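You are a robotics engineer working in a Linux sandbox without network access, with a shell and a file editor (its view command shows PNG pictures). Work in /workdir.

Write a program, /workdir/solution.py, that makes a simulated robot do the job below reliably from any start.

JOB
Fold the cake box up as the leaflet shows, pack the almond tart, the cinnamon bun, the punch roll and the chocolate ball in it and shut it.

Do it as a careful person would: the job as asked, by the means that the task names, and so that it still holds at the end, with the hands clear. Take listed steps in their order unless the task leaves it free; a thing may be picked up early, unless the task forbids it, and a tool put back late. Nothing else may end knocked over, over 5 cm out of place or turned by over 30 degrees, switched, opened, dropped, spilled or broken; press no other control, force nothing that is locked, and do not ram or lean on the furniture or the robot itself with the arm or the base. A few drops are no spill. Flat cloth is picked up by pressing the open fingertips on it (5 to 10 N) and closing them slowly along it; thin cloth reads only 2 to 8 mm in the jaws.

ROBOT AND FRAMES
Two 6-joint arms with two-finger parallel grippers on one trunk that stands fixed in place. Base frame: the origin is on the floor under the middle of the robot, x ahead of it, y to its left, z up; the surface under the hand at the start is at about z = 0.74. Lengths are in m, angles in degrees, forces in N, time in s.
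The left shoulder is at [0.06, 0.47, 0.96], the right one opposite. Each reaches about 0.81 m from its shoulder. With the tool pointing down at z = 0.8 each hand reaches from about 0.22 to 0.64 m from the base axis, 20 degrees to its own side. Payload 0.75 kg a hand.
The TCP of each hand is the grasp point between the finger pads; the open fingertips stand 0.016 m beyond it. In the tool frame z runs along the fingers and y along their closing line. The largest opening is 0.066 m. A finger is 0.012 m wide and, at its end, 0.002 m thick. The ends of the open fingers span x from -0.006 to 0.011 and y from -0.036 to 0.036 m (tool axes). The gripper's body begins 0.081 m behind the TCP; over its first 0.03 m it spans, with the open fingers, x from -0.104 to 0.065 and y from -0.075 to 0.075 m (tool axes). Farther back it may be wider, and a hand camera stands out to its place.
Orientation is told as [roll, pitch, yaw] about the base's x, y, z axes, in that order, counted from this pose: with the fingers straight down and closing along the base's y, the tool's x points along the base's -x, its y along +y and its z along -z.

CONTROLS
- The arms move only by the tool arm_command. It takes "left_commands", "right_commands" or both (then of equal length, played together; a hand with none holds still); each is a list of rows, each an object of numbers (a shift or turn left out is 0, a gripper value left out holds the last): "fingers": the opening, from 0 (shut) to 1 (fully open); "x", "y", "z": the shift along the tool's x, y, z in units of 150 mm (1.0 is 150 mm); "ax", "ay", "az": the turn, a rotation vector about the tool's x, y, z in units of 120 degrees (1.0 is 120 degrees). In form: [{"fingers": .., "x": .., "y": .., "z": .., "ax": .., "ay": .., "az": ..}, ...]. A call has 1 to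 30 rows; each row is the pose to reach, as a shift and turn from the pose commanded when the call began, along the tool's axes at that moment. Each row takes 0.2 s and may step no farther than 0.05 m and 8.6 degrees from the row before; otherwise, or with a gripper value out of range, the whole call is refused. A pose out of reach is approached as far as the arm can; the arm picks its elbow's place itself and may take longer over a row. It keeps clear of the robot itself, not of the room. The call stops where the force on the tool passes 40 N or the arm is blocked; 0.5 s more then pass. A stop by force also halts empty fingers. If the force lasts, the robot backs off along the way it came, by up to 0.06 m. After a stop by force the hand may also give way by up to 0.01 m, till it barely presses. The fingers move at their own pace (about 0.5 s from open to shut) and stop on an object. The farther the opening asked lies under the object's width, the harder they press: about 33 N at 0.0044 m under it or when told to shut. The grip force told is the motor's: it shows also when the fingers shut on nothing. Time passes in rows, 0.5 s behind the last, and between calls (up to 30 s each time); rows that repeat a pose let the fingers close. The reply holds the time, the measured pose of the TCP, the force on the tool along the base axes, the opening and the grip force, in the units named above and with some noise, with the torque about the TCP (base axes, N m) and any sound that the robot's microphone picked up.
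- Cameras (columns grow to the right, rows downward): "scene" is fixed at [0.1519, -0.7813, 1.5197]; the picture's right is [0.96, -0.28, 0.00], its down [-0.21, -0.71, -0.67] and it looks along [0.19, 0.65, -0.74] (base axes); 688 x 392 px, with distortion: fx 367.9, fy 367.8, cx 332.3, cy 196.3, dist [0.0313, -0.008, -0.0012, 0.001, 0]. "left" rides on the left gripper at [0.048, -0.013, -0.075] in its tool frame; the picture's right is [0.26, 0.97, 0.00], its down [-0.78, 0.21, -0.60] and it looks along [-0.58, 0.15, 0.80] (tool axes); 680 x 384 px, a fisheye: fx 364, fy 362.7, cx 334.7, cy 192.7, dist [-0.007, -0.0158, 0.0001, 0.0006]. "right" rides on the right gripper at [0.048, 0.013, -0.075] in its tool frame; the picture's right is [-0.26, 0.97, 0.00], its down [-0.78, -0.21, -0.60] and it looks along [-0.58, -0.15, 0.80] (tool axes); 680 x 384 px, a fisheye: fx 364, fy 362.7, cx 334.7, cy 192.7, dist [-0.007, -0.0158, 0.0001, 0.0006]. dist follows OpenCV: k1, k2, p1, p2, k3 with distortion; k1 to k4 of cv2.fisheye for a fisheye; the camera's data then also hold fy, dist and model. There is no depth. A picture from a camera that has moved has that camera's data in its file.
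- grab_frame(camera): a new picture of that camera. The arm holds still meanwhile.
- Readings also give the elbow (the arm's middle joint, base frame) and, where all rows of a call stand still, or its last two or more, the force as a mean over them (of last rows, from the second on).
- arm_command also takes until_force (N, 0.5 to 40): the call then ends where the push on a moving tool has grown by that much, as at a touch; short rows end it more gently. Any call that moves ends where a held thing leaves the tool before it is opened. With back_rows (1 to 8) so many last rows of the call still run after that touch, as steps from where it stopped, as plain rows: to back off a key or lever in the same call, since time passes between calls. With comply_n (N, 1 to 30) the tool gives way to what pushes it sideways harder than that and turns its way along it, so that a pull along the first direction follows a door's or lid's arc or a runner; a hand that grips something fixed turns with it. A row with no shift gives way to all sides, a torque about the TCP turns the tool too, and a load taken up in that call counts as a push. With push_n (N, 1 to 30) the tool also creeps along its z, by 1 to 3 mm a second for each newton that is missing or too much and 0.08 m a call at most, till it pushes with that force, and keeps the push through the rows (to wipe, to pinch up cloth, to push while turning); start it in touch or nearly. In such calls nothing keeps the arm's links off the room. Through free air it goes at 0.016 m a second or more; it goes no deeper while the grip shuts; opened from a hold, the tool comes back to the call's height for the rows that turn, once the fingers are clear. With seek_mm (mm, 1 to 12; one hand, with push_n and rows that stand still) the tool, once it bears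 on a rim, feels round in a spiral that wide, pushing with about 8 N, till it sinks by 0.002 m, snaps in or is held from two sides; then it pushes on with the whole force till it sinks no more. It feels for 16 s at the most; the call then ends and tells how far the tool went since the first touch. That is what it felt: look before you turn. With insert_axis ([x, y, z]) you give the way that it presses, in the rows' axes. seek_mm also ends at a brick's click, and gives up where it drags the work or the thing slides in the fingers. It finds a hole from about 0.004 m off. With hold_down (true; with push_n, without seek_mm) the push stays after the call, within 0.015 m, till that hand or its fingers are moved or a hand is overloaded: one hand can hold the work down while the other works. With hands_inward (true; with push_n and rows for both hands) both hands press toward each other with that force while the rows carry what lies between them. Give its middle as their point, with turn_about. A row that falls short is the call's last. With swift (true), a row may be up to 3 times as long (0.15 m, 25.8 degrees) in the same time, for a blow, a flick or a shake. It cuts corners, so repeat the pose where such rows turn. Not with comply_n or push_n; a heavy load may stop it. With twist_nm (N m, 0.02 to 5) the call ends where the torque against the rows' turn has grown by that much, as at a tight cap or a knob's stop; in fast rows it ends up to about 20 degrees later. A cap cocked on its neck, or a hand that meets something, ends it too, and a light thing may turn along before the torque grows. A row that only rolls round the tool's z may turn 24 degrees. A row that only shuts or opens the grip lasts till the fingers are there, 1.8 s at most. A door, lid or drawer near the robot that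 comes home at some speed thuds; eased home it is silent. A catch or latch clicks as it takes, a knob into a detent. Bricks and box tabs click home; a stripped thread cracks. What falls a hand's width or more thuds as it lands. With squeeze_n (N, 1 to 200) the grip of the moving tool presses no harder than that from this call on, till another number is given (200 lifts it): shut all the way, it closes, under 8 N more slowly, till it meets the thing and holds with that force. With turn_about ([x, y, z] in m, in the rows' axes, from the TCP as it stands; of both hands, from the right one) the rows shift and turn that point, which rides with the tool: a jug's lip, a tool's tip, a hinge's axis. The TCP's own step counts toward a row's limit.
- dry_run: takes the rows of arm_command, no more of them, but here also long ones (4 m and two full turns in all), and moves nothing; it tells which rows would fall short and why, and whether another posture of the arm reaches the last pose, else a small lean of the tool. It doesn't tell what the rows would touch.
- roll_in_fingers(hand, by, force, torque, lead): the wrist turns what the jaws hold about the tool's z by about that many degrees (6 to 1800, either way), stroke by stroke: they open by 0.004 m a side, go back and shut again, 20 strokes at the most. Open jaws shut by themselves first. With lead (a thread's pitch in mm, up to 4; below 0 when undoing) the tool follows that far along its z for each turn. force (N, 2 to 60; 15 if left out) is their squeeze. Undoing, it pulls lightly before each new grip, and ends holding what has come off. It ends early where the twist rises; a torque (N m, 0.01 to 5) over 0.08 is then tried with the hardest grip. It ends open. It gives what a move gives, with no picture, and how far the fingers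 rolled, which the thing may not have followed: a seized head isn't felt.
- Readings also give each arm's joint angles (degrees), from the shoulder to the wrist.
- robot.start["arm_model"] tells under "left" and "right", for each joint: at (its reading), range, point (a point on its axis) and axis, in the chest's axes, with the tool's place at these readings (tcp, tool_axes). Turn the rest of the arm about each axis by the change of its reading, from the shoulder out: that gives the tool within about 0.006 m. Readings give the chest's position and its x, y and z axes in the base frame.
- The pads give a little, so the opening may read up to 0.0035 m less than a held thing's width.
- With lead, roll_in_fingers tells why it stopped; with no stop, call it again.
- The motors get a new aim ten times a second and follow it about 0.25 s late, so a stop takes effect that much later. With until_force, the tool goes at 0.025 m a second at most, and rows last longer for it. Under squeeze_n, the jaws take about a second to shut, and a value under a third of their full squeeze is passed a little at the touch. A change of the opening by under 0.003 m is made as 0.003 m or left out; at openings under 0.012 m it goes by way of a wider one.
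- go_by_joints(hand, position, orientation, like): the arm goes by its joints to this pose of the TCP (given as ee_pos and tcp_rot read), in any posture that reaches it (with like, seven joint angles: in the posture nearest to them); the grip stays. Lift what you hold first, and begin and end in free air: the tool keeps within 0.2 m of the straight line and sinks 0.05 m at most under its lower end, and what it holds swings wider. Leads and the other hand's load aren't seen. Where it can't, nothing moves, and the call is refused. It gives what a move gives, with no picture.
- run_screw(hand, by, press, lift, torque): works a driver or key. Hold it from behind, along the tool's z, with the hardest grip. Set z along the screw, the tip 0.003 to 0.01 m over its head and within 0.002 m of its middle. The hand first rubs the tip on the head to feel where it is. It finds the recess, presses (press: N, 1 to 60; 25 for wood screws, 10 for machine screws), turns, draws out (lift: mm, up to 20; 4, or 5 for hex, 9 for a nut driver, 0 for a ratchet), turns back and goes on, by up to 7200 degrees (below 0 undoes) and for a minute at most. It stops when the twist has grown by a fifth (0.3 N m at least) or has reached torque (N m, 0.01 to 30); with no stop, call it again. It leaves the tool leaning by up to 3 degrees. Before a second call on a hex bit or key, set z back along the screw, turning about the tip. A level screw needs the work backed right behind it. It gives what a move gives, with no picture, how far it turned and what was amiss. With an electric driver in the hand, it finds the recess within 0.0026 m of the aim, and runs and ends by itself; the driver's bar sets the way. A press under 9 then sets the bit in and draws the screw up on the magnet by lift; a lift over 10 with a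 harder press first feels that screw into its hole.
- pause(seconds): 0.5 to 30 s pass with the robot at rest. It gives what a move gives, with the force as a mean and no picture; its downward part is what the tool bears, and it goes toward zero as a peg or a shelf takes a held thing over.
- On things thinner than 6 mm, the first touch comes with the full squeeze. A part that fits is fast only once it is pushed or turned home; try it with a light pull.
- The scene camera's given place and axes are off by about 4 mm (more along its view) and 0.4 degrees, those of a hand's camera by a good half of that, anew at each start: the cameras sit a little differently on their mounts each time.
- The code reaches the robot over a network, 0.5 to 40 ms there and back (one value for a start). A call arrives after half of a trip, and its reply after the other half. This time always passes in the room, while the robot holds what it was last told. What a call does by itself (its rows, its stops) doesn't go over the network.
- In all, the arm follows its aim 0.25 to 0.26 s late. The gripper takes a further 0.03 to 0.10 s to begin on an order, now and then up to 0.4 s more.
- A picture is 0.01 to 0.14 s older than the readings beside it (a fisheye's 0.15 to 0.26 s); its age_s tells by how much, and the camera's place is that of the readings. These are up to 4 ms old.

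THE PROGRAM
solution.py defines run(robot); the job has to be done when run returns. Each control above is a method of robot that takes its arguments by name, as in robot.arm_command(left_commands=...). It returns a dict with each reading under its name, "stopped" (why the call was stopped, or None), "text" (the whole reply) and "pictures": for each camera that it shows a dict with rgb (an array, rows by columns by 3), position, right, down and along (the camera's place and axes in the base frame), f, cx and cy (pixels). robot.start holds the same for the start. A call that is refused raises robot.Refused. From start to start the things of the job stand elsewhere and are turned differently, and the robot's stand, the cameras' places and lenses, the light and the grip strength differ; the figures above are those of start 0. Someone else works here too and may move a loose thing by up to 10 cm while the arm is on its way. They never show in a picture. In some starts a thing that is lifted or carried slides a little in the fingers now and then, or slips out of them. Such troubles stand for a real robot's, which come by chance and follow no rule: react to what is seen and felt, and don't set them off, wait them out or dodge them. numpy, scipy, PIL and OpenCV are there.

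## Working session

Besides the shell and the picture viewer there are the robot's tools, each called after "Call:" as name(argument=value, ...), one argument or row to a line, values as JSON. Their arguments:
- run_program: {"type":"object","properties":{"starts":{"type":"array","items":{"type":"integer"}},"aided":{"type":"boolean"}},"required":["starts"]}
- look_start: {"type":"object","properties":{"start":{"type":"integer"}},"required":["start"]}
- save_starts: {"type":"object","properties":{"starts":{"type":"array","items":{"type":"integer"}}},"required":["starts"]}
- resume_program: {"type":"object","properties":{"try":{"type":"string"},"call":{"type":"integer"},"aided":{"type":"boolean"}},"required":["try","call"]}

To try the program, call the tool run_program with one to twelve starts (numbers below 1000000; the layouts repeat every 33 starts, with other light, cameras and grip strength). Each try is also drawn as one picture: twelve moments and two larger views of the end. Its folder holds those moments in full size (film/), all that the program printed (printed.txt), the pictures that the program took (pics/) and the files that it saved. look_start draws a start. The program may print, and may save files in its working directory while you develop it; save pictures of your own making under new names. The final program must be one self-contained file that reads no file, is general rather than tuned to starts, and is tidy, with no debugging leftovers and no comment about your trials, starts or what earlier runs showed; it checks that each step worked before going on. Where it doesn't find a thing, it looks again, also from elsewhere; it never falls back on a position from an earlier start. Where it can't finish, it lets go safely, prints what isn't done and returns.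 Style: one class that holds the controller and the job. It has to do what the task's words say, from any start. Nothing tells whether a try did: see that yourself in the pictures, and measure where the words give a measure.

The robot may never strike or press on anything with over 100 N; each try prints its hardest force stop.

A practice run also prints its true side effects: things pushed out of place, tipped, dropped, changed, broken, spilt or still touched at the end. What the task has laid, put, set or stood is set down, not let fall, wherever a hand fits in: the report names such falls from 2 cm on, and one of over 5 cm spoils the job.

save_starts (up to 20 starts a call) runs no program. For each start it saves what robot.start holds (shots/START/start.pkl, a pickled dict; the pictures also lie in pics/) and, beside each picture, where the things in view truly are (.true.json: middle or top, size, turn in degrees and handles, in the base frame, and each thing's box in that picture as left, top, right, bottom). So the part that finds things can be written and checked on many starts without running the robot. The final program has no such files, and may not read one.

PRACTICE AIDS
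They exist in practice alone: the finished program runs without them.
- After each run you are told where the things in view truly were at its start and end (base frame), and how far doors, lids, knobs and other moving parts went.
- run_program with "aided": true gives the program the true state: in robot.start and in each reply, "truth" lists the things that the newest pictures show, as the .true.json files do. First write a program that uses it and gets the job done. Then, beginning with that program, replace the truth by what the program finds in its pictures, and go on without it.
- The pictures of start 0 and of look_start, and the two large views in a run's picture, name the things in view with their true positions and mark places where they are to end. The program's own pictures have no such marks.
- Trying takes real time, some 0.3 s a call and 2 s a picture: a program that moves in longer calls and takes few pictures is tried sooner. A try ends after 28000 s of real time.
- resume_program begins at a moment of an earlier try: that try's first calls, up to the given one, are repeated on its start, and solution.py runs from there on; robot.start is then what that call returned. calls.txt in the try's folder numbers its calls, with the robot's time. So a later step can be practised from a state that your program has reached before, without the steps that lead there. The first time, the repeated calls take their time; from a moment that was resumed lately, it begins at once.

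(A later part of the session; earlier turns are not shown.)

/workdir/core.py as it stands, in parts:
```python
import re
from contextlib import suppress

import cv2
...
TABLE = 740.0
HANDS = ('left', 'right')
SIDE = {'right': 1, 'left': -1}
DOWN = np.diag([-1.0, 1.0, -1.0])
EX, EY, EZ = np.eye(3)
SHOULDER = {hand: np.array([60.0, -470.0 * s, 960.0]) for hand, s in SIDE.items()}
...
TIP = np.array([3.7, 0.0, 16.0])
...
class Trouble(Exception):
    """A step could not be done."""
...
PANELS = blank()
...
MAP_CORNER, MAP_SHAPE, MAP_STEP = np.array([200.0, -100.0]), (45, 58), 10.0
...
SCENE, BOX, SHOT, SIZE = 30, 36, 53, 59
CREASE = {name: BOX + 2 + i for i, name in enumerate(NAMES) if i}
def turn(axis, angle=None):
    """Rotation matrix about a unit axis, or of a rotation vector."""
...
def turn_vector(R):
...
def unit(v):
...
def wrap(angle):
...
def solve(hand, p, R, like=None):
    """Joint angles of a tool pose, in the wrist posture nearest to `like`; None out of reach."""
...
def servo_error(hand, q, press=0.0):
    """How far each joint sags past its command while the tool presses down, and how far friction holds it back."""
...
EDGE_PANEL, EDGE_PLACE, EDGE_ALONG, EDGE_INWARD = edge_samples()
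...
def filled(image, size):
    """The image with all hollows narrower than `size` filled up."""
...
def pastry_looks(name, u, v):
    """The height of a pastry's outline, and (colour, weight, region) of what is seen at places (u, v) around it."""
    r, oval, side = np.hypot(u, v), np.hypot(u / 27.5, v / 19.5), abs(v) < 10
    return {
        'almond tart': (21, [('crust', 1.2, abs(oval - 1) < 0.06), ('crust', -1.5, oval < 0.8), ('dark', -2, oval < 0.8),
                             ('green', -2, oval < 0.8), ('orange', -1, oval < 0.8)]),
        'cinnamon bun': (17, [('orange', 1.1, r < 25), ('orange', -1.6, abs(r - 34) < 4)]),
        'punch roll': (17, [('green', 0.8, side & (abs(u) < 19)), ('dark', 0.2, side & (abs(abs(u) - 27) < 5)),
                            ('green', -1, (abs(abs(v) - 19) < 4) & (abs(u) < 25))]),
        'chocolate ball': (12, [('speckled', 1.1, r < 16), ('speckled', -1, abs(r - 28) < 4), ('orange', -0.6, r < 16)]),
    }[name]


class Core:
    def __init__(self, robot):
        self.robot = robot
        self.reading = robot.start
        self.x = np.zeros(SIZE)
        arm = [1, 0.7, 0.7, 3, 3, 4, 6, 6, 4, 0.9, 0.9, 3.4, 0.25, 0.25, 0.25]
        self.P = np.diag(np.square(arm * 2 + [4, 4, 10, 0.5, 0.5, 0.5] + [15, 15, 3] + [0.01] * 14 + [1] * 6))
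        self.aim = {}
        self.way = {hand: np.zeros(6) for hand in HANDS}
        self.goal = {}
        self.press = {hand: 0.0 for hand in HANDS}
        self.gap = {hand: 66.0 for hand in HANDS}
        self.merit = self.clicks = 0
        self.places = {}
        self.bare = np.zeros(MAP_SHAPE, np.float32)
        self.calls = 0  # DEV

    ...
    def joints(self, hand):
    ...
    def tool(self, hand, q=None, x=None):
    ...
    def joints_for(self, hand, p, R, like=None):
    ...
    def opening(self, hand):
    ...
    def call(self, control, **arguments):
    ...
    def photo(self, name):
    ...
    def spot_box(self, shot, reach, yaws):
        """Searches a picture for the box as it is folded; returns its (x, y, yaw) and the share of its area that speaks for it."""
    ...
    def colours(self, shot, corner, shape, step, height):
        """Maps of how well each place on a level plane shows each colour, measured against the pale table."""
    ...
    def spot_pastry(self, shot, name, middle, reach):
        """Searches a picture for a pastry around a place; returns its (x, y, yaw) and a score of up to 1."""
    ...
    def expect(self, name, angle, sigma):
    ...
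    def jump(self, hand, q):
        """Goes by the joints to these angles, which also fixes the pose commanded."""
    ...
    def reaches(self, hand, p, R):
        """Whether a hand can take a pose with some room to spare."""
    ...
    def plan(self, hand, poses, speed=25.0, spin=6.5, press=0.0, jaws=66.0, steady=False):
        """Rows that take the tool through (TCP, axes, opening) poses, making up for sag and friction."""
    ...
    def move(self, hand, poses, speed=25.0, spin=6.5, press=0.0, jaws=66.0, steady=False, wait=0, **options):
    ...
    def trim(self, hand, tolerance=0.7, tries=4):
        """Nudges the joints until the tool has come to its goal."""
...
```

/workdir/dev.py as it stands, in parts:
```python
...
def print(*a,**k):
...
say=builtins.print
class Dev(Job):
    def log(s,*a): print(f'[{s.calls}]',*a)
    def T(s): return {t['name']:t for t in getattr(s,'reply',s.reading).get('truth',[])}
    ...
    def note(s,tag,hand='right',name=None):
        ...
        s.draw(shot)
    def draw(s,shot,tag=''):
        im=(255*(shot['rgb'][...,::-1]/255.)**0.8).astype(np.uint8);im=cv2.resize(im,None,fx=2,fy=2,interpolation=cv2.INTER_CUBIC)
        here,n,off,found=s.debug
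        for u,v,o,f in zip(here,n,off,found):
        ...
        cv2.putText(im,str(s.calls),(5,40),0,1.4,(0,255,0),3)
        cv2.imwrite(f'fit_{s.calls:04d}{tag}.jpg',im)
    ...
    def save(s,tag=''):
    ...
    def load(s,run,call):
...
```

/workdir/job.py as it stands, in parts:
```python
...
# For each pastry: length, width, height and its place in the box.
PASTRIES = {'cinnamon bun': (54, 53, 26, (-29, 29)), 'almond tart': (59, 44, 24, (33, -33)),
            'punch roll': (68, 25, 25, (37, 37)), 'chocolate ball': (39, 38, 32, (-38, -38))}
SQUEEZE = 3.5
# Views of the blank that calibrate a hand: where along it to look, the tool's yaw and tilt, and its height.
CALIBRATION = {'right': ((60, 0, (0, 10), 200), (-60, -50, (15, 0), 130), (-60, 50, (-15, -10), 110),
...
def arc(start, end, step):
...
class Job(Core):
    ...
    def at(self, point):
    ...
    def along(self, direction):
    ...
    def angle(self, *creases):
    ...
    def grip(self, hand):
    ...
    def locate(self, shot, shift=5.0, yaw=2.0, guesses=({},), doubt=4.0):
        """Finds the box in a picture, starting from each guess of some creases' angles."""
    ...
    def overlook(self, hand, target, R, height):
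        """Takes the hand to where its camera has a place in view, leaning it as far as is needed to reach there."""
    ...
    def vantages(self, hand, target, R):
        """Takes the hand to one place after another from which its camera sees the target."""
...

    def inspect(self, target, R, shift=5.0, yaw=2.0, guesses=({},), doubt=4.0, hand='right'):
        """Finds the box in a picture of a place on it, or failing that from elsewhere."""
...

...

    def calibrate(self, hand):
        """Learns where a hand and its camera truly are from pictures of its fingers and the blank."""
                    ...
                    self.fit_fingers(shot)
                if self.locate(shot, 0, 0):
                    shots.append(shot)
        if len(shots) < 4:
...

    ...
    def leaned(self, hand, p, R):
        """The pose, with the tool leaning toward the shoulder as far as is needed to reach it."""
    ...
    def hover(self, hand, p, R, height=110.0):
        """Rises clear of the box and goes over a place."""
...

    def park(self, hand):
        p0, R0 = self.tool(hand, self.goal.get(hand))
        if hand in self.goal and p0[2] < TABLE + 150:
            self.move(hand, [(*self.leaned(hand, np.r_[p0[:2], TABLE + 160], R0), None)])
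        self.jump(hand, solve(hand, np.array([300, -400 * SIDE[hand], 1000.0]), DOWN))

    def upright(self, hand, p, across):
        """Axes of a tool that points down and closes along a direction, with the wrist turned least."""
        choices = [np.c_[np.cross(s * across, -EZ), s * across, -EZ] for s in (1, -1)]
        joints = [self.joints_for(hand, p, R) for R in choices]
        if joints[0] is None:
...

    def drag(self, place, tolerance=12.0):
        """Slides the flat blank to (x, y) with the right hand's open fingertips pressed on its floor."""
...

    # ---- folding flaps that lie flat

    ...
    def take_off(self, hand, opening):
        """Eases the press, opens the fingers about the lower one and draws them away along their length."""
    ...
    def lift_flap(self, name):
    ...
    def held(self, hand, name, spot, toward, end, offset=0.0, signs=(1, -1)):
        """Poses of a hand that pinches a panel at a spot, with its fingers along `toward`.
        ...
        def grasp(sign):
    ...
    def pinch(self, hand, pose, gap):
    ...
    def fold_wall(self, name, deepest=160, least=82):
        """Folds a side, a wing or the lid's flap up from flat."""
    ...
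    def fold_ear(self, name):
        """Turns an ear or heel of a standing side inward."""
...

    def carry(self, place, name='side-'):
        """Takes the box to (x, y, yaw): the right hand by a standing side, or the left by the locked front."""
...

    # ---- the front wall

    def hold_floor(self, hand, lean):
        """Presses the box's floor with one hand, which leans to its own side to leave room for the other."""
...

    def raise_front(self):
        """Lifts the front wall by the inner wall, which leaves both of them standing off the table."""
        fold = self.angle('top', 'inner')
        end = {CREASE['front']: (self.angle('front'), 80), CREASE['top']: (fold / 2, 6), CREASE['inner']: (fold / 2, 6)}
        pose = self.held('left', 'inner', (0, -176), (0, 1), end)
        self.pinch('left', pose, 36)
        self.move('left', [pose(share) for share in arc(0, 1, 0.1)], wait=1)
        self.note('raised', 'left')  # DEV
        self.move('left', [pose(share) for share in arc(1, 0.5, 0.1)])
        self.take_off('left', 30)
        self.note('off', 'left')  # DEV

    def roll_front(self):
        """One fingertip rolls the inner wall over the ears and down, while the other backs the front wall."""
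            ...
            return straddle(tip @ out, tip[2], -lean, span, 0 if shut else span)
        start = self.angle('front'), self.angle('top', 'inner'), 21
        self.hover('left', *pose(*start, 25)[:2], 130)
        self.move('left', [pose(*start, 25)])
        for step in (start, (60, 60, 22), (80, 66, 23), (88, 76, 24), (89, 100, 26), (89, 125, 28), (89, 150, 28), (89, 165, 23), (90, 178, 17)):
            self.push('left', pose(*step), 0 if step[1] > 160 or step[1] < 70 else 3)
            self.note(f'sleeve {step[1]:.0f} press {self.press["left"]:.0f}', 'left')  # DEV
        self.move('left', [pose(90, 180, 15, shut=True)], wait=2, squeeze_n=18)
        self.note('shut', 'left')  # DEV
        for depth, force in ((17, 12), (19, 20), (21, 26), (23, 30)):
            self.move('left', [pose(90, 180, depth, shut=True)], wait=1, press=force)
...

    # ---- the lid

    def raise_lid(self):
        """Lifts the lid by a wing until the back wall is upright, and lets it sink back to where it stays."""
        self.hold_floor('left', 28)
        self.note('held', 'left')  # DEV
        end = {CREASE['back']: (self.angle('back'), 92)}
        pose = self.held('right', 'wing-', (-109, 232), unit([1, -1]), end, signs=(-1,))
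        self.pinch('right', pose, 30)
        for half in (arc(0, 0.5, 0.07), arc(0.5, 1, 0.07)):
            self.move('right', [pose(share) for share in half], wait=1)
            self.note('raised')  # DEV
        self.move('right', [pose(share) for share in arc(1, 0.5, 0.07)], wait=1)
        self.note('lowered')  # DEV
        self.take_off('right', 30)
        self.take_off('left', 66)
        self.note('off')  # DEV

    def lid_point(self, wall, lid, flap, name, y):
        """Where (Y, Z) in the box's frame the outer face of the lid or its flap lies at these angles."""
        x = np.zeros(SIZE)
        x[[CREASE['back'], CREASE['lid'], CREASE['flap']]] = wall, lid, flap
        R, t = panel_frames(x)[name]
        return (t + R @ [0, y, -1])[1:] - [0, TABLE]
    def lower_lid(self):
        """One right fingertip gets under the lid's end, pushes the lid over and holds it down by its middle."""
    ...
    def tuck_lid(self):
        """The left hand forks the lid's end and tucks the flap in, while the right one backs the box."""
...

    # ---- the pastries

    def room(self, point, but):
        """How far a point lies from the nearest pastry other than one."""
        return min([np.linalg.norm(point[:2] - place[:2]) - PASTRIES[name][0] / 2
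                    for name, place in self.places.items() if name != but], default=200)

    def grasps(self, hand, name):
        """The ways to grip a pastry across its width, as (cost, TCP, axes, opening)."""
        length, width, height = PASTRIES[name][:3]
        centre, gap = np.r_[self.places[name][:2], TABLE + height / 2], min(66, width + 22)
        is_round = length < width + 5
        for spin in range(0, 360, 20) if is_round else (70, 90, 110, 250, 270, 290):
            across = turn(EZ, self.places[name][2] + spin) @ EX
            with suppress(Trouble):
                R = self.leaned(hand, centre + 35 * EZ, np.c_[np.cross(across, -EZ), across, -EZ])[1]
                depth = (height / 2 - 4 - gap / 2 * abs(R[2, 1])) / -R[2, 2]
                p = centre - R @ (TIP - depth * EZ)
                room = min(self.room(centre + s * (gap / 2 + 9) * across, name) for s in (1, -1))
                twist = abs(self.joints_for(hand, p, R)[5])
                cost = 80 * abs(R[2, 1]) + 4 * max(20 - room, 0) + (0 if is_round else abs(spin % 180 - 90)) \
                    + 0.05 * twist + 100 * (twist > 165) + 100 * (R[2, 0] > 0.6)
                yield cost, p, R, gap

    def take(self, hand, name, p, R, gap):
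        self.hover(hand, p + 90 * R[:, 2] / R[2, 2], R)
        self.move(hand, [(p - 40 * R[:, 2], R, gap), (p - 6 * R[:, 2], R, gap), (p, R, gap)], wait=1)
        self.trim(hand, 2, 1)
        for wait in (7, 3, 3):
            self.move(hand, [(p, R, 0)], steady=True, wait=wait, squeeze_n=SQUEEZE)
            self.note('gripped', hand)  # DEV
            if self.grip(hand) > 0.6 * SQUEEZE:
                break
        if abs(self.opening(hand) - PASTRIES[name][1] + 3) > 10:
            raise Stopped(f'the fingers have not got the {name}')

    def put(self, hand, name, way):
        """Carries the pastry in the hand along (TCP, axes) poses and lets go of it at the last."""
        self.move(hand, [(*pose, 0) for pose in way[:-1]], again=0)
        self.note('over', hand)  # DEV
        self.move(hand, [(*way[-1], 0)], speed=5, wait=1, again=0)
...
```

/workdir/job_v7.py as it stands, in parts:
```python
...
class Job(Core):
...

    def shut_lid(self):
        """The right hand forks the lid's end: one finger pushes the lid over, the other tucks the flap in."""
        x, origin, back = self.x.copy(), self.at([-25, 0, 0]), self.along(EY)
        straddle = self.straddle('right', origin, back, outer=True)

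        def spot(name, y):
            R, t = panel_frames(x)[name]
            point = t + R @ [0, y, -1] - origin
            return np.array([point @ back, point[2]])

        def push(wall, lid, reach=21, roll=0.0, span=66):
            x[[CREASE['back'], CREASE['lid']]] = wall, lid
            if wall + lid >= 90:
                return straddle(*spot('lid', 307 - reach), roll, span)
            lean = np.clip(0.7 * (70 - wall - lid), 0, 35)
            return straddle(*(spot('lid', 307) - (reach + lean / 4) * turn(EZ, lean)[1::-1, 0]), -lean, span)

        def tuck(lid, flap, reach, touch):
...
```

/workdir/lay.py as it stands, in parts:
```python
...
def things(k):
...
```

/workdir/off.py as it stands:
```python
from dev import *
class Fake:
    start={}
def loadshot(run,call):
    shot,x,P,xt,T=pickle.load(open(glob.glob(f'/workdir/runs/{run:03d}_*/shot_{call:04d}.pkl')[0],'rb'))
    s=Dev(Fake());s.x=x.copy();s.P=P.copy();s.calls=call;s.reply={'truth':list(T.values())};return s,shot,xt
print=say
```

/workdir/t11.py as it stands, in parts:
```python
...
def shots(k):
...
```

```bash
cd /workdir && python3 - <<'E'
s=open('core.py').read()
s=s.replace("[('crust', 1.2, abs(oval - 1) < 0.06), ('crust', -1.5, oval < 0.8)","[('crust', 1.4, abs(oval - 1) < 0.06), ('crust', -1.8, oval < 0.8)")
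open('core.py','w').write(s)

s=open('job.py').read()
s=s.replace("from contextlib import suppress\n","")
s=s.replace('''PASTRIES = {'cinnamon bun': (54, 53, 26, (-29, 29)), 'almond tart': (59, 44, 24, (33, -33)),''','''PASTRIES = {'almond tart': (59, 44, 24, (33, -33)), 'cinnamon bun': (54, 53, 26, (-29, 29)),''')
s=s.replace("SQUEEZE = 3.5\n",'''SQUEEZE = 3.2
# Where (x, y, yaw) the box is worked on, so that the arms reach each part of it well.
STATIONS = {'sides': (388, -200, 180), 'ears': (360, -200, 180), 'front': (340, -135, 180), 'lid': (390, -130, 180),
            'far wing': (395, -55, 160), 'packing': (360, 10, 180)}
''')
a=s.index("    def inspect(");b=s.index("    def calibrate(")
s=s[:a]+'''    def seek(self, shot, reach, spin, guesses=({},), doubt=4.0):
        """Finds the box in a picture even if it lies far from where it is thought to be."""
        x = self.x.copy()
        self.x[BOX:BOX + 3], share = self.spot_box(shot, reach, x[BOX + 2] + np.arange(-spin, spin + 1, 3))
        self.log('seek', share, self.x[BOX:BOX + 3])  # DEV
        if share > 0.15 and self.locate(shot, 10, 3, guesses, doubt):
            return True
        self.x = x
        return False

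    def inspect(self, target, R, shift=5.0, yaw=2.0, guesses=({},), doubt=4.0, hand='right'):
        """Finds the box in a picture of a place on it, or failing that from elsewhere."""
        for k, _ in enumerate(self.vantages(hand, target, R)):
            shot = self.photo(hand)
            if self.locate(shot, shift * (1 + k), yaw * (1 + k), guesses, doubt) or k and self.seek(shot, 130, 42, guesses, doubt):
                return
        raise Trouble('the box is not found')

    def find_blank(self):
        """Finds the flat blank with the scene camera, or failing that with the right hand's."""
        self.x[BOX:BOX + 3] = 420, -80, 180
        for attempt, camera in enumerate(('scene', 'scene', 'right', 'right', 'right')):
            if attempt == 1:
                self.park('left')
                self.park('right')
            if camera == 'right':
                self.overlook(camera, np.array([400, 200 * attempt - 800, TABLE]), DOWN, 300)
            if self.seek(self.photo(camera), 360, 180):
                return
        raise Trouble('the blank is not found')

'''+s[b:]
s=s.replace('''                if self.locate(shot, 0, 0):
                    shots.append(shot)''','''                if self.locate(shot, 0, 0) or self.seek(shot, 130, 42):
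                    shots.append(shot)''')
a=s.index("    def park(");b=s.index("    def upright(")
s=s[:a]+'''    def park(self, hand):
        """Takes a hand out of the other one's way."""
        q = solve(hand, np.array([300, -400 * SIDE[hand], 1000.0]), DOWN)
        p0, R0 = self.tool(hand, self.goal[hand])
        if p0[2] < TABLE + 150:
            self.move(hand, [(*self.leaned(hand, np.r_[p0[:2], TABLE + 160], R0), None)])
        if abs(q - self.goal[hand]).max() > 0.5:
            self.jump(hand, q)

'''+s[b:]
a=s.index("    def drag(");b=s.index("    # ---- folding flaps that lie flat")
s=s[:a]+'''    def stands_at(self, station):
        off = STATIONS[station] - self.x[BOX:BOX + 3]
        return np.linalg.norm(off[:2]) < 10 and abs(wrap(off[2])) < 4

    def drag(self, station):
        """Slides the flat blank to a station with the right hand's open fingertips pressed on its floor."""
        hand = 'right'
        self.survey()
        for _ in range(6):
            if self.stands_at(station):
                return
            off = STATIONS[station] - self.x[BOX:BOX + 3]
            way, spin = np.r_[off[:2], 0], wrap(off[2])
            R = self.upright(hand, self.at([0, 0, 30]), self.along(EY))
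            p = self.at([0, 0, 3.4]) - R @ TIP
            self.hover(hand, p, R)
            with suppress(Stopped):
                self.move(hand, [(p + 22 * EZ, R, 66), (p + 5 * EZ, R, 66)])
                self.move(hand, [(p, R, 66)], speed=3, press=16, wait=1)
                start, before = self.tool(hand)
                self.move(hand, [(p + way + 4 * unit(way), turn(EZ, spin) @ R, 66)], speed=10, spin=3, press=16, wait=1)
                p, R = self.tool(hand)
                self.x[BOX:BOX + 3] += np.r_[(p - start)[:2], turn_vector(R @ before.T)[2]]
                self.note('dragged')  # DEV
            p, R = self.tool(hand)
            self.move(hand, [(p + 6 * EZ, R, 66)], speed=4)
            self.survey(shift=8, yaw=4)
        raise Trouble('the blank does not slide to its place')

'''+s[b:]
a=s.index("    def carry(");b=s.index("    # ---- the front wall")
s=s[:a]+'''    def carry(self, station, name='side-'):
        """Takes the box to a station: the right hand by a standing side, or the left by the locked front."""
        hand = 'left' if name == 'front' else 'right'
        for _ in range(4):
            if self.stands_at(station):
                return
            origin, place = self.x[BOX:BOX + 3].copy(), np.array(STATIONS[station], float)
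            place[2] = origin[2] + wrap(place[2] - origin[2])
            end = {BOX + i: (origin[i], place[i]) for i in range(3)}
            if name == 'front':
                self.park('right')
                pose = self.held(hand, name, (0, -124), (0, 1), end, offset=2.3)
            else:
                s, stands = np.sign(PANELS[name][1][0]), np.clip(self.angle(name), 82, 89)
                pose = self.held(hand, name, (119 * s, 0), (-s, 0), {**end, CREASE[name]: (stands, stands)})
            with suppress(Stopped):
                self.pinch(hand, pose, 30)
                self.move(hand, [pose(share, lift=3) for share in np.linspace(0, 1, 4)] + [pose(1)], speed=15, spin=4, wait=1)
                self.x[BOX:BOX + 3] = place
                self.note('carried', hand)  # DEV
            self.take_off(hand, 24)
            self.park('left')
            self.survey()
        raise Trouble('the box does not come to its place')

    def survey(self, middle=70, **options):
        p = self.at([0, middle, 0])
        self.inspect(p, self.upright('right', p + 100 * EZ, self.along(EY)), **options)

'''+s[b:]
a=s.index("    def raise_front(");b=s.index("    def roll_front(")
s=s[:a]+'''    def raise_front(self):
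        """Lifts the front wall by the inner wall, which leaves both of them standing off the table."""
        fold = self.angle('top', 'inner')
        end = {CREASE['front']: (self.angle('front'), 80), CREASE['top']: (fold / 2, 6), CREASE['inner']: (fold / 2, 6)}
        pose = self.held('left', 'inner', (0, -176), (0, 1), end)
        self.pinch('left', pose, 36)
        self.move('left', [pose(share) for share in arc(0, 1, 0.1)], wait=1)
        self.note('raised', 'left')  # DEV
        self.move('left', [pose(share) for share in arc(1, 0.5, 0.1)])

'''+s[b:]
s=s.replace('''        start = self.angle('front'), self.angle('top', 'inner'), 21
''','''        start, clicks = (self.angle('front'), self.angle('top', 'inner'), 21), self.clicks
''')
s=s.replace('''        for step in (start, (60, 60, 22), (80, 66, 23), (88, 76, 24), (89, 100, 26), (89, 125, 28), (89, 150, 28), (89, 165, 23), (90, 178, 17)):
''','''        for step in (start, (60, 60, 22), (80, 66, 23), (88, 76, 24), (89, 100, 26), (89, 125, 28), (89, 150, 28), (89, 165, 23), (90, 178, 17)):
            step = max(step[0], start[0]), max(step[1], start[1]), step[2]
''')
a=s.index("        for depth, force in ((17, 12)");b=s.index("    # ---- the lid")
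s=s[:a]+'''        for depth, force in ((17, 12), (19, 20), (21, 26), (23, 30), (25, 34)):
            if self.clicks < clicks + 2:
                self.move('left', [pose(90, 180, depth, shut=True)], wait=1, press=force)
                self.note('down', 'left')  # DEV

    def fold_front(self):
        """Stands the front wall up and locks the inner wall, while the right hand holds the box down."""
        self.hold_floor('right', 35)
        for _ in range(7):
            rolls = self.angle('front') > 22
            with suppress(Stopped):
                self.roll_front() if rolls else self.raise_front()
            self.take_off('left', 30)
            self.note('off', 'left')  # DEV
            states = ((90, 180), (75, 150), (60, 120), (45, 95), (36, 60), (36, 42)) if rolls else ((36, 42), (20, 42), (2, 50))
            guesses = [{'front': front, 'top': fold / 2, 'inner': fold / 2} for front, fold in states]
            self.inspect(self.at([0, -110, 0]), self.upright('left', self.at([0, -110, 100]), self.along(EY)),
                         guesses=guesses, doubt=5, hand='left')
            if self.angle('front') > 84 and self.angle('top', 'inner') > 165:
                break
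        else:
            raise Trouble('the front wall does not lock')
        for name in ('front', 'top', 'inner', 'ear+', 'ear-', 'side+', 'side-'):
            self.expect(name, 89.5, 0.5)
        self.take_off('right', 66)
        self.park('left')
        self.survey()

'''+s[b:]
a=s.index("    def raise_lid(");b=s.index("    def lid_point(")
s=s[:a]+'''    def raise_lid(self):
        """Lifts the lid by a wing until the back wall is upright, and lets it sink back to where it stays."""
        for _ in range(4):
            with suppress(Stopped):
                self.hold_floor('left', 28)
                self.note('held', 'left')  # DEV
                pose = self.held('right', 'wing-', (-109, 232), unit([1, -1]), {CREASE['back']: (self.angle('back'), 92)}, signs=(-1,))
                self.pinch('right', pose, 30)
                self.move('right', [pose(share) for share in arc(0, 1, 0.07)], wait=1)
                self.note('raised')  # DEV
                self.move('right', [pose(share) for share in arc(1, 0.5, 0.07)], wait=1)
                self.note('lowered')  # DEV
            self.take_off('right', 30)
            self.take_off('left', 66)
            self.park('left')
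            self.survey(guesses=[{'back': back, 'lid': -1} for back in (20, 32, 10, 0)])
            if self.angle('back') > 10:
                return
        raise Trouble('the back wall does not come up')

'''+s[b:]
s=s.replace('''        self.take_off('left', 66)
        self.note('off', 'left')  # DEV
        self.move('right', [stop(105, 45, -45, 16), stop(130, 120, -45, 16)])
        self.note('off')  # DEV
''','''
    def shut_lid(self):
        for _ in range(4):
            with suppress(Stopped):
                self.lower_lid()
                self.tuck_lid()
            self.take_off('left', 66)
            self.park('left')
            self.take_off('right', self.gap['right'])
            self.note('off')  # DEV
            self.call('pause', seconds=5)
            states = ((90, 90, 90), (88, 75, 80), (70, 55, 55), (50, 45, 55), (35, 25, 55), (20, 0, 55))
            self.survey(0, guesses=[dict(zip(('back', 'lid', 'flap'), state)) for state in states], doubt=6)
            if self.angle('back') > 80 and self.angle('back', 'lid') > 174:
                return
        raise Trouble('the lid does not stay shut')
''')
a=s.index("    # ---- the pastries")
s=s[:a]+'''    # ---- the pastries

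    def scan(self, x, yaw):
        """Sweeps the table with the hand cameras for the missing pastries and for free room."""
        scores = {name: 0.55 for name in PASTRIES if name not in self.places}
        for y in (330, 190, 50, -80, -220):
            hand, other = HANDS[::1 if y > 0 else -1]
            if y < 0 and min(scores.values(), default=1) > 0.7:
                break
            self.park(other)
            if self.overlook(hand, np.array([x, y, TABLE]), turn(EZ, yaw * SIDE[hand]) @ DOWN, 260):
                shot = self.photo(hand)
                self.bare = np.maximum(self.bare, self.colours(shot, MAP_CORNER, MAP_SHAPE, MAP_STEP, 0)['bare'])
                for name in scores:
                    place, score = self.spot_pastry(shot, name, np.array([460, y]), 265)
                    if score > scores[name]:
                        scores[name], self.places[name] = score, place
        self.log('scan', {n[:5]: (round(v, 2), self.places.get(n)) for n, v in scores.items()})  # DEV

    def look_at(self, name):
        """Looks closely at where a pastry was last seen; returns the hand that has found it there, if any."""
        for _ in range(3):
            target = np.r_[self.places[name][:2], TABLE]
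            far = {hand: np.linalg.norm((target - SHOULDER[hand])[:2]) for hand in HANDS}
            hand, other = HANDS[::1 if far['left'] < max(680, far['right']) else -1]
            self.park(other)
            for _ in self.vantages(hand, target, turn(EZ, (90 if target[0] < 300 else 30) * SIDE[hand]) @ DOWN):
                shot = self.photo(hand)
                place, score = self.spot_pastry(shot, name, target, 30)
                self.seen_pastry(shot, name, place, score)  # DEV
                if score > 0.55 and abs(place[:2] - target[:2]).max() < 22:
                    self.places[name] = place
                    return hand
                place, score = self.spot_pastry(shot, name, target, 140)
                if score > 0.65:
                    self.places[name] = place
                    break
            else:
                return None
        return None

    def find(self, name):
        """Finds a pastry, searching the table if it is not where it was; returns the hand that is best placed for it."""
        for sweep in (None, (400, 90), (480, 40), (320, 110)):
            if sweep:
                self.places.pop(name, None)
                self.scan(*sweep)
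            hand = name in self.places and self.look_at(name)
            if hand:
                return hand
        raise Trouble(f'the {name} is not found')

    def room(self, point, but):
        """How far a point lies from the box's walls, once they stand, and from all pastries but one."""
        gaps = [np.linalg.norm(point[:2] - place[:2]) - PASTRIES[name][0] / 2 for name, place in self.places.items() if name != but]
        if self.angle('front') > 45:
            gaps.append(abs(abs(self.in_box(point)).max() - 83) - 8)
        return min(gaps, default=200)

    def in_box(self, point):
        return (point[:2] - self.x[BOX:BOX + 2]) @ turn(EZ, self.x[BOX + 2])[:2, :2]

    def off_side(self, point, margin=0.0):
        """How far a point lies outside the part of the table where pastries wait, clear of the work and in easy reach."""
        card = self.in_box(point) - EDGE_PLACE[:, :2] if self.angle('front') < 45 else np.array([[200.0, 0]])
        misses = [175 - point[1], 265 - point[0], np.linalg.norm(point[:2] - SHOULDER['left'][:2]) - 590,
                  50 - np.linalg.norm(card, axis=1).min()]
        return np.maximum(np.array(misses) + margin, 0).sum()

    def grasps(self, hand, name):
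        """The ways to grip a pastry across its width, as (cost, TCP, axes, opening), the best first."""
        length, width, height = PASTRIES[name][:3]
        centre, is_round, found = np.r_[self.places[name][:2], TABLE + height / 2], length < width + 5, []
        outward = np.cross(unit(np.r_[(centre - SHOULDER[hand])[:2], 0]), EZ)
        for spin in range(0, 360, 20) if is_round else (55, 70, 90, 110, 125, 235, 250, 270, 290, 305):
            across = turn(EZ, self.places[name][2] + spin) @ EX
            for lean in range(0, 46, 3):
                R = turn(EY if centre[0] < 270 else outward, lean) @ np.c_[np.cross(across, -EZ), across, -EZ]
                slant = abs(R[2, 1])
                gap = min(66, width + np.clip(30 - 55 * slant, 10, 22))
                depth = (height / 2 - 4 + 3 * slant - gap / 2 * slant) / -R[2, 2]
                p = centre - R @ (TIP - depth * EZ)
                if self.reaches(hand, p, R):
                    room = min(self.room(centre + s * (gap / 2 + 9) * across, name) for s in (1, -1))
                    cost = 80 * slant + 0.5 * lean + 4 * max(20 - room, 0) + (0 if is_round else abs(spin % 180 - 90)) \\
                        + 0.05 * abs(self.joints_for(hand, p, R)[5]) + 100 * (R[2, 0] > 0.6)
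                    found.append((cost, p, R, gap))
                    break
        return sorted(found, key=lambda grasp: grasp[0])

    def transfer(self, hand, name, grasp, way, spot):
        """Grips a pastry gently, carries it along (TCP, axes) poses and sets it down at the last, which puts it at `spot`."""
        p, R, gap = grasp
        try:
            self.hover(hand, p + 90 * R[:, 2] / R[2, 2], R)
            self.move(hand, [(p - 40 * R[:, 2], R, gap), (p - 6 * R[:, 2], R, gap), (p, R, gap)], wait=1)
            self.trim(hand, 2, 1)
            for wait in (7, 3, 3):
                self.move(hand, [(p, R, 0)], steady=True, wait=wait, squeeze_n=SQUEEZE)
                self.note('gripped', hand)  # DEV
                if self.grip(hand) > 0.6 * SQUEEZE:
                    break
            if self.holds(hand, name):
                self.move(hand, [(*pose, 0) for pose in way[:-1]], again=0)
                self.note('over', hand)  # DEV
                self.move(hand, [(*way[-1], 0)], speed=5, wait=1, again=0)
                self.note('set', hand)  # DEV
                self.places[name][:2] = spot[:2]
        except Stopped:
            here, axes = self.tool(hand)
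            self.places[name][:2] = here[:2]
            if self.holds(hand, name) and here[2] > p[2] + 8:
                with suppress(Stopped):
                    self.move(hand, [(np.r_[here[:2], p[2] + 2], axes, 0)], speed=8, wait=1)
        p, R = self.tool(hand, self.goal[hand])
        gap = min(66, max(self.opening(hand), PASTRIES[name][1]) + 8)
        self.move(hand, [(p, R, gap)], steady=True, wait=2)
        self.move(hand, [(p - 30 * R[:, 2], R, gap), (*self.leaned(hand, p - 30 * R[:, 2] + 60 * EZ, R), gap)], squeeze_n=200)

    def holds(self, hand, name):
        return abs(self.opening(hand) - PASTRIES[name][1] + 1) < 12 and self.grip(hand) > 0.4 * SQUEEZE

    def set_aside(self, hand, name, attempt):
        """Moves a pastry to free room among the waiting ones, or as near to there as this hand gets."""
        centre = self.places[name][:2].copy()
        free = cv2.erode(filled(self.bare, 2), np.ones((7, 7)), borderValue=0) > 0.5
        spots = [spot for spot in MAP_CORNER + MAP_STEP * np.argwhere(free) if self.room(spot, name) > 58]
        spots.sort(key=lambda spot: 10 * self.off_side(spot, 25) + np.linalg.norm(spot - centre))
        grasps = self.grasps(hand, name)
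        for _, p, R, gap in grasps[attempt:] + grasps[:attempt]:
            for spot in spots:
                end = p + np.r_[spot - centre, 1]
                if self.reaches(hand, end, R):
                    self.log('aside', name, hand, centre, spot, R[2], gap)  # DEV
                    way = [(p + 40 * EZ, R), (end + 40 * EZ, R), (end + 8 * EZ, R), (end, R)]
                    return self.transfer(hand, name, (p, R, gap), way, spot)
        raise Trouble(f'the {name} is out of reach')

    def stow(self, name):
        """Sets a pastry into its corner of the box, with the fingers closing along the diagonal."""
        corner = np.array([*PASTRIES[name][3], 0])
        centre, spot, plans = np.r_[self.places[name][:2], TABLE], self.at(corner), []
        for cost, p, R, gap in self.grasps('left', name):
            for across in (self.along(corner), self.along(-corner)):
                spin = wrap(np.degrees(np.arctan2(across[1], across[0]) - np.arctan2(R[1, 1], R[0, 1])))
                end, axes = spot + turn(EZ, spin) @ (p - centre) + 3 * EZ, turn(EZ, spin) @ R
                first, last = self.joints_for('left', p, R), self.joints_for('left', end + 62 * EZ, axes)
                if last is not None and abs(last[5]) < 165 and abs(last[5] - first[5]) < 170:
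                    plans.append((cost + 0.1 * abs(spin), p, R, gap, end, axes))
        if not plans:
            raise Trouble('the box is out of reach')
        _, p, R, gap, end, axes = min(plans, key=lambda plan: plan[0])
        # The pastry stays low until it nears the box's wall.
        middle = self.at([0, 0, 0])
        near = p + max(0, 1 - 170 / np.linalg.norm((p - middle)[:2])) * np.r_[(middle - p)[:2], 0]
        way = [(p + 40 * EZ, R), (near + 40 * EZ, R), (near + 66 * EZ, R), (near + 66 * EZ, R), (end + 63 * EZ, axes),
               (end + 8 * EZ, axes), (end, axes)]
        self.transfer('left', name, (p, R, gap), way, spot)

    def clear_away(self, name):
        """Brings a pastry to where it waits for the box."""
        for attempt in range(6):
            hand = self.find(name)
            if not self.off_side(self.places[name]):
                return
            self.set_aside(hand, name, attempt // 2)
        raise Trouble(f'the {name} stays in the way')

    def pack(self, name):
        for attempt in range(7):
            hand = self.find(name)
            place = self.in_box(self.places[name])
            if np.linalg.norm(place - PASTRIES[name][3]) < 20:
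                return
            if abs(place).max() > 80 and self.off_side(self.places[name], -25):
                self.set_aside(hand, name, attempt // 2)
            else:
                self.inspect(self.at([0, -20, 0]), turn(EZ, -30) @ DOWN, hand='left')
                self.find(name)
                self.stow(name)
        raise Trouble(f'the {name} does not get into the box')

    # ---- the job

    def prepare(self):
        self.find_blank()
        for hand, other in (HANDS[::-1], HANDS):
            self.park(other)
            self.calibrate(hand)
        self.scan(400, 90)
        for name in PASTRIES:
            self.clear_away(name)
        self.park('left')
        self.drag('sides')

    def fold_sides(self):
        self.fold_wall('side-')
        self.carry('sides')
        self.fold_wall('side+')

    def fold_front_ears(self):
        self.carry('ears')
        self.fold_ear('ear+')
        self.fold_ear('ear-')

    def fold_front_walls(self):
        self.lift_flap('inner')
        self.carry('front')
        self.fold_front()

    def fold_back_ears(self):
        self.fold_ear('heel+')
        self.fold_ear('heel-')

    def fold_lid_flaps(self):
        self.carry('lid')
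        self.lift_flap('flap')
        self.fold_wall('wing+', 166)
        self.carry('far wing')
        self.fold_wall('wing-', 166)

    def fold_back_wall(self):
        self.carry('front', 'front')
        self.raise_lid()

    def pack_pastries(self):
        self.carry('packing', 'front')
        for name in PASTRIES:
            self.pack(name)

    def shut_box(self):
        self.park('left')
        self.survey()
        self.shut_lid()

    def steps(self):
        return [self.prepare, self.fold_sides, self.fold_front_ears, self.fold_front_walls, self.fold_back_ears,
                self.fold_lid_flaps, self.fold_back_wall, self.pack_pastries, self.shut_box]

    def withdraw(self):
        """Lets go of whatever the hands touch and takes them away."""
        for hand in HANDS:
            with suppress(Trouble):
                if self.tool(hand)[0][2] < TABLE + 150:
                    self.take_off(hand, 66)
            with suppress(Trouble):
                self.park(hand)

    def run(self):
        steps = self.steps()
        try:
            while steps:
                steps[0]()
                steps.pop(0)
        except Trouble as trouble:
            print(f'Stopped because {trouble}. Not done:', ', '.join(step.__name__.replace('_', ' ') for step in steps))
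        self.withdraw()
'''
open('job.py','w').write(s)
s=open('core.py').read()
s=s.replace('''        self.aim = {}
        self.way = {hand: np.zeros(6) for hand in HANDS}
        self.goal = {}
''','''        self.goal = {hand: self.joints(hand) for hand in HANDS}
        self.aim = {hand: q - servo_error(hand, q)[0] for hand, q in self.goal.items()}
        self.way = {hand: np.zeros(6) for hand in HANDS}
''')
open('core.py','w').write(s)
s=open('dev.py').read()
s=s.replace("    def draw(s,","""    def seen_pastry(s,shot,name,place,score):
        t=s.T().get(name);print(f'[{s.calls}] pastry {name} {shot["name"]} {score:.2f}',place,'err',place-np.r_[1000*np.array(t['centre'][:2]),t['yaw']] if t else '', t.get('tilt','') if t else '')
    def play(s,first=0,last=99):
        t0=time.time();done=[]
        try:
            for step in s.steps()[first:last]:
                print('==',step.__name__);step();s.save(step.__name__);done.append(f'{s.calls}')
        except Trouble as e: print('TROUBLE',e);say('TROUBLE in',step.__name__,e,'call',s.calls)
        say('checkpoints',*done,'real',int(time.time()-t0))
        s.withdraw()
    def draw(s,""")
open('dev.py','w').write(s)
s=open('off.py').read()
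s=s.replace("class Fake:\n    start={}","class Fake:\n    start=pickle.load(open('/workdir/shots/0/start.pkl','rb'))")
open('off.py','w').write(s)
E
cat > t10.py <<'E'
from t8 import *
from lay import things
for k in range(33):
    s,shot=start(k);T=things(k);b=T['cake box'];t0=time.time()
    tr=np.array([b['centre'][0]*1000,b['centre'][1]*1000,b['yaw']]);s.x[BOX:BOX+3]=420,-80,180
    place,share=s.spot_box(shot,360,np.arange(0,361,3));e=place-tr;e[2]=wrap(e[2]);t1=time.time()-t0
    print(k,f'{share:.2f}',np.int32(e).tolist(),end='; ')
print(t1)
E
python3 t10.py
```

```text
0 0.74 [10, 10, -2]; 1 0.69 [12, 8, 0]; 2 0.58 [19, 9, 1]; 3 0.52 [5, -5, 1]; 4 0.95 [-5, 9, 2]; 5 0.69 [1, -6, 1]; 6 0.74 [19, -1, -2]; 7 0.76 [-1, -5, 1]; 8 0.78 [-6, 3, 2]; 9 0.76 [5, 5, -1]; 10 0.61 [6, 1, 0]; 11 0.52 [10, -3, 0]; 12 0.86 [-10, 10, 2]; 13 0.72 [4, 6, 0]; 14 0.93 [10, 6, 0]; 15 0.82 [1, -4, -1]; 16 0.64 [-13, -4, 0]; 17 0.73 [-12, 13, 1]; 18 0.71 [-9, 0, 1]; 19 0.77 [-6, -11, 1]; 20 0.88 [2, 7, 1]; 21 0.81 [-1, -1, 1]; 22 0.68 [-3, -13, -1]; 23 0.55 [3, 2, -1]; 24 0.74 [-14, -15, -1]; 25 0.82 [2, -11, 1]; 26 0.60 [1, 1, -1]; 27 0.69 [-4, -18, 0]; 28 0.81 [-7, 7, 1]; 29 0.87 [-3, 11, 0]; 30 0.49 [-3, 2, 0]; 31 0.78 [-4, -17, 0]; 32 0.57 [0, -8, 2]; 0.287827730178833
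```

```bash
cd /workdir && python3 - <<'E'
s=open('job.py').read()
a=s.index("    def pack(self");b=s.index("    # ---- the job")
s=s[:a]+'''    def pack(self, name):
        for attempt in range(7):
            if abs(self.in_box(self.places[name])).max() > 80:
                self.park('right')
                self.inspect(self.at([0, -20, 0]), turn(EZ, -30) @ DOWN, hand='left')
            hand = self.find(name)
            place = self.in_box(self.places[name])
            if np.linalg.norm(place - PASTRIES[name][3]) < 20:
                return
            if abs(place).max() > 80 and self.off_side(self.places[name], -25):
                self.set_aside(hand, name, attempt // 2)
            else:
                self.stow(name)
        raise Trouble(f'the {name} does not get into the box')

'''+s[b:]
s=s.replace('''            self.move(hand, [(p - 40 * R[:, 2], R, gap), (p - 6 * R[:, 2], R, gap), (p, R, gap)], wait=1)
''','''            self.move(hand, [(p + 45 * R[:, 2] / R[2, 2], R, gap)])
            shot = self.photo(hand)  # DEV
            self.seen_pastry(shot, name, *self.spot_pastry(shot, name, self.places[name], 30))  # DEV
            self.move(hand, [(p - 6 * R[:, 2], R, gap), (p, R, gap)], wait=1)
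''')
open('job.py','w').write(s)
E
cat > solution.py <<'E'
import sys;sys.path.insert(0,'/workdir')
from dev import *
def run(robot):
    Dev(robot).play(0,1)
E
```

```text
(no output)
```

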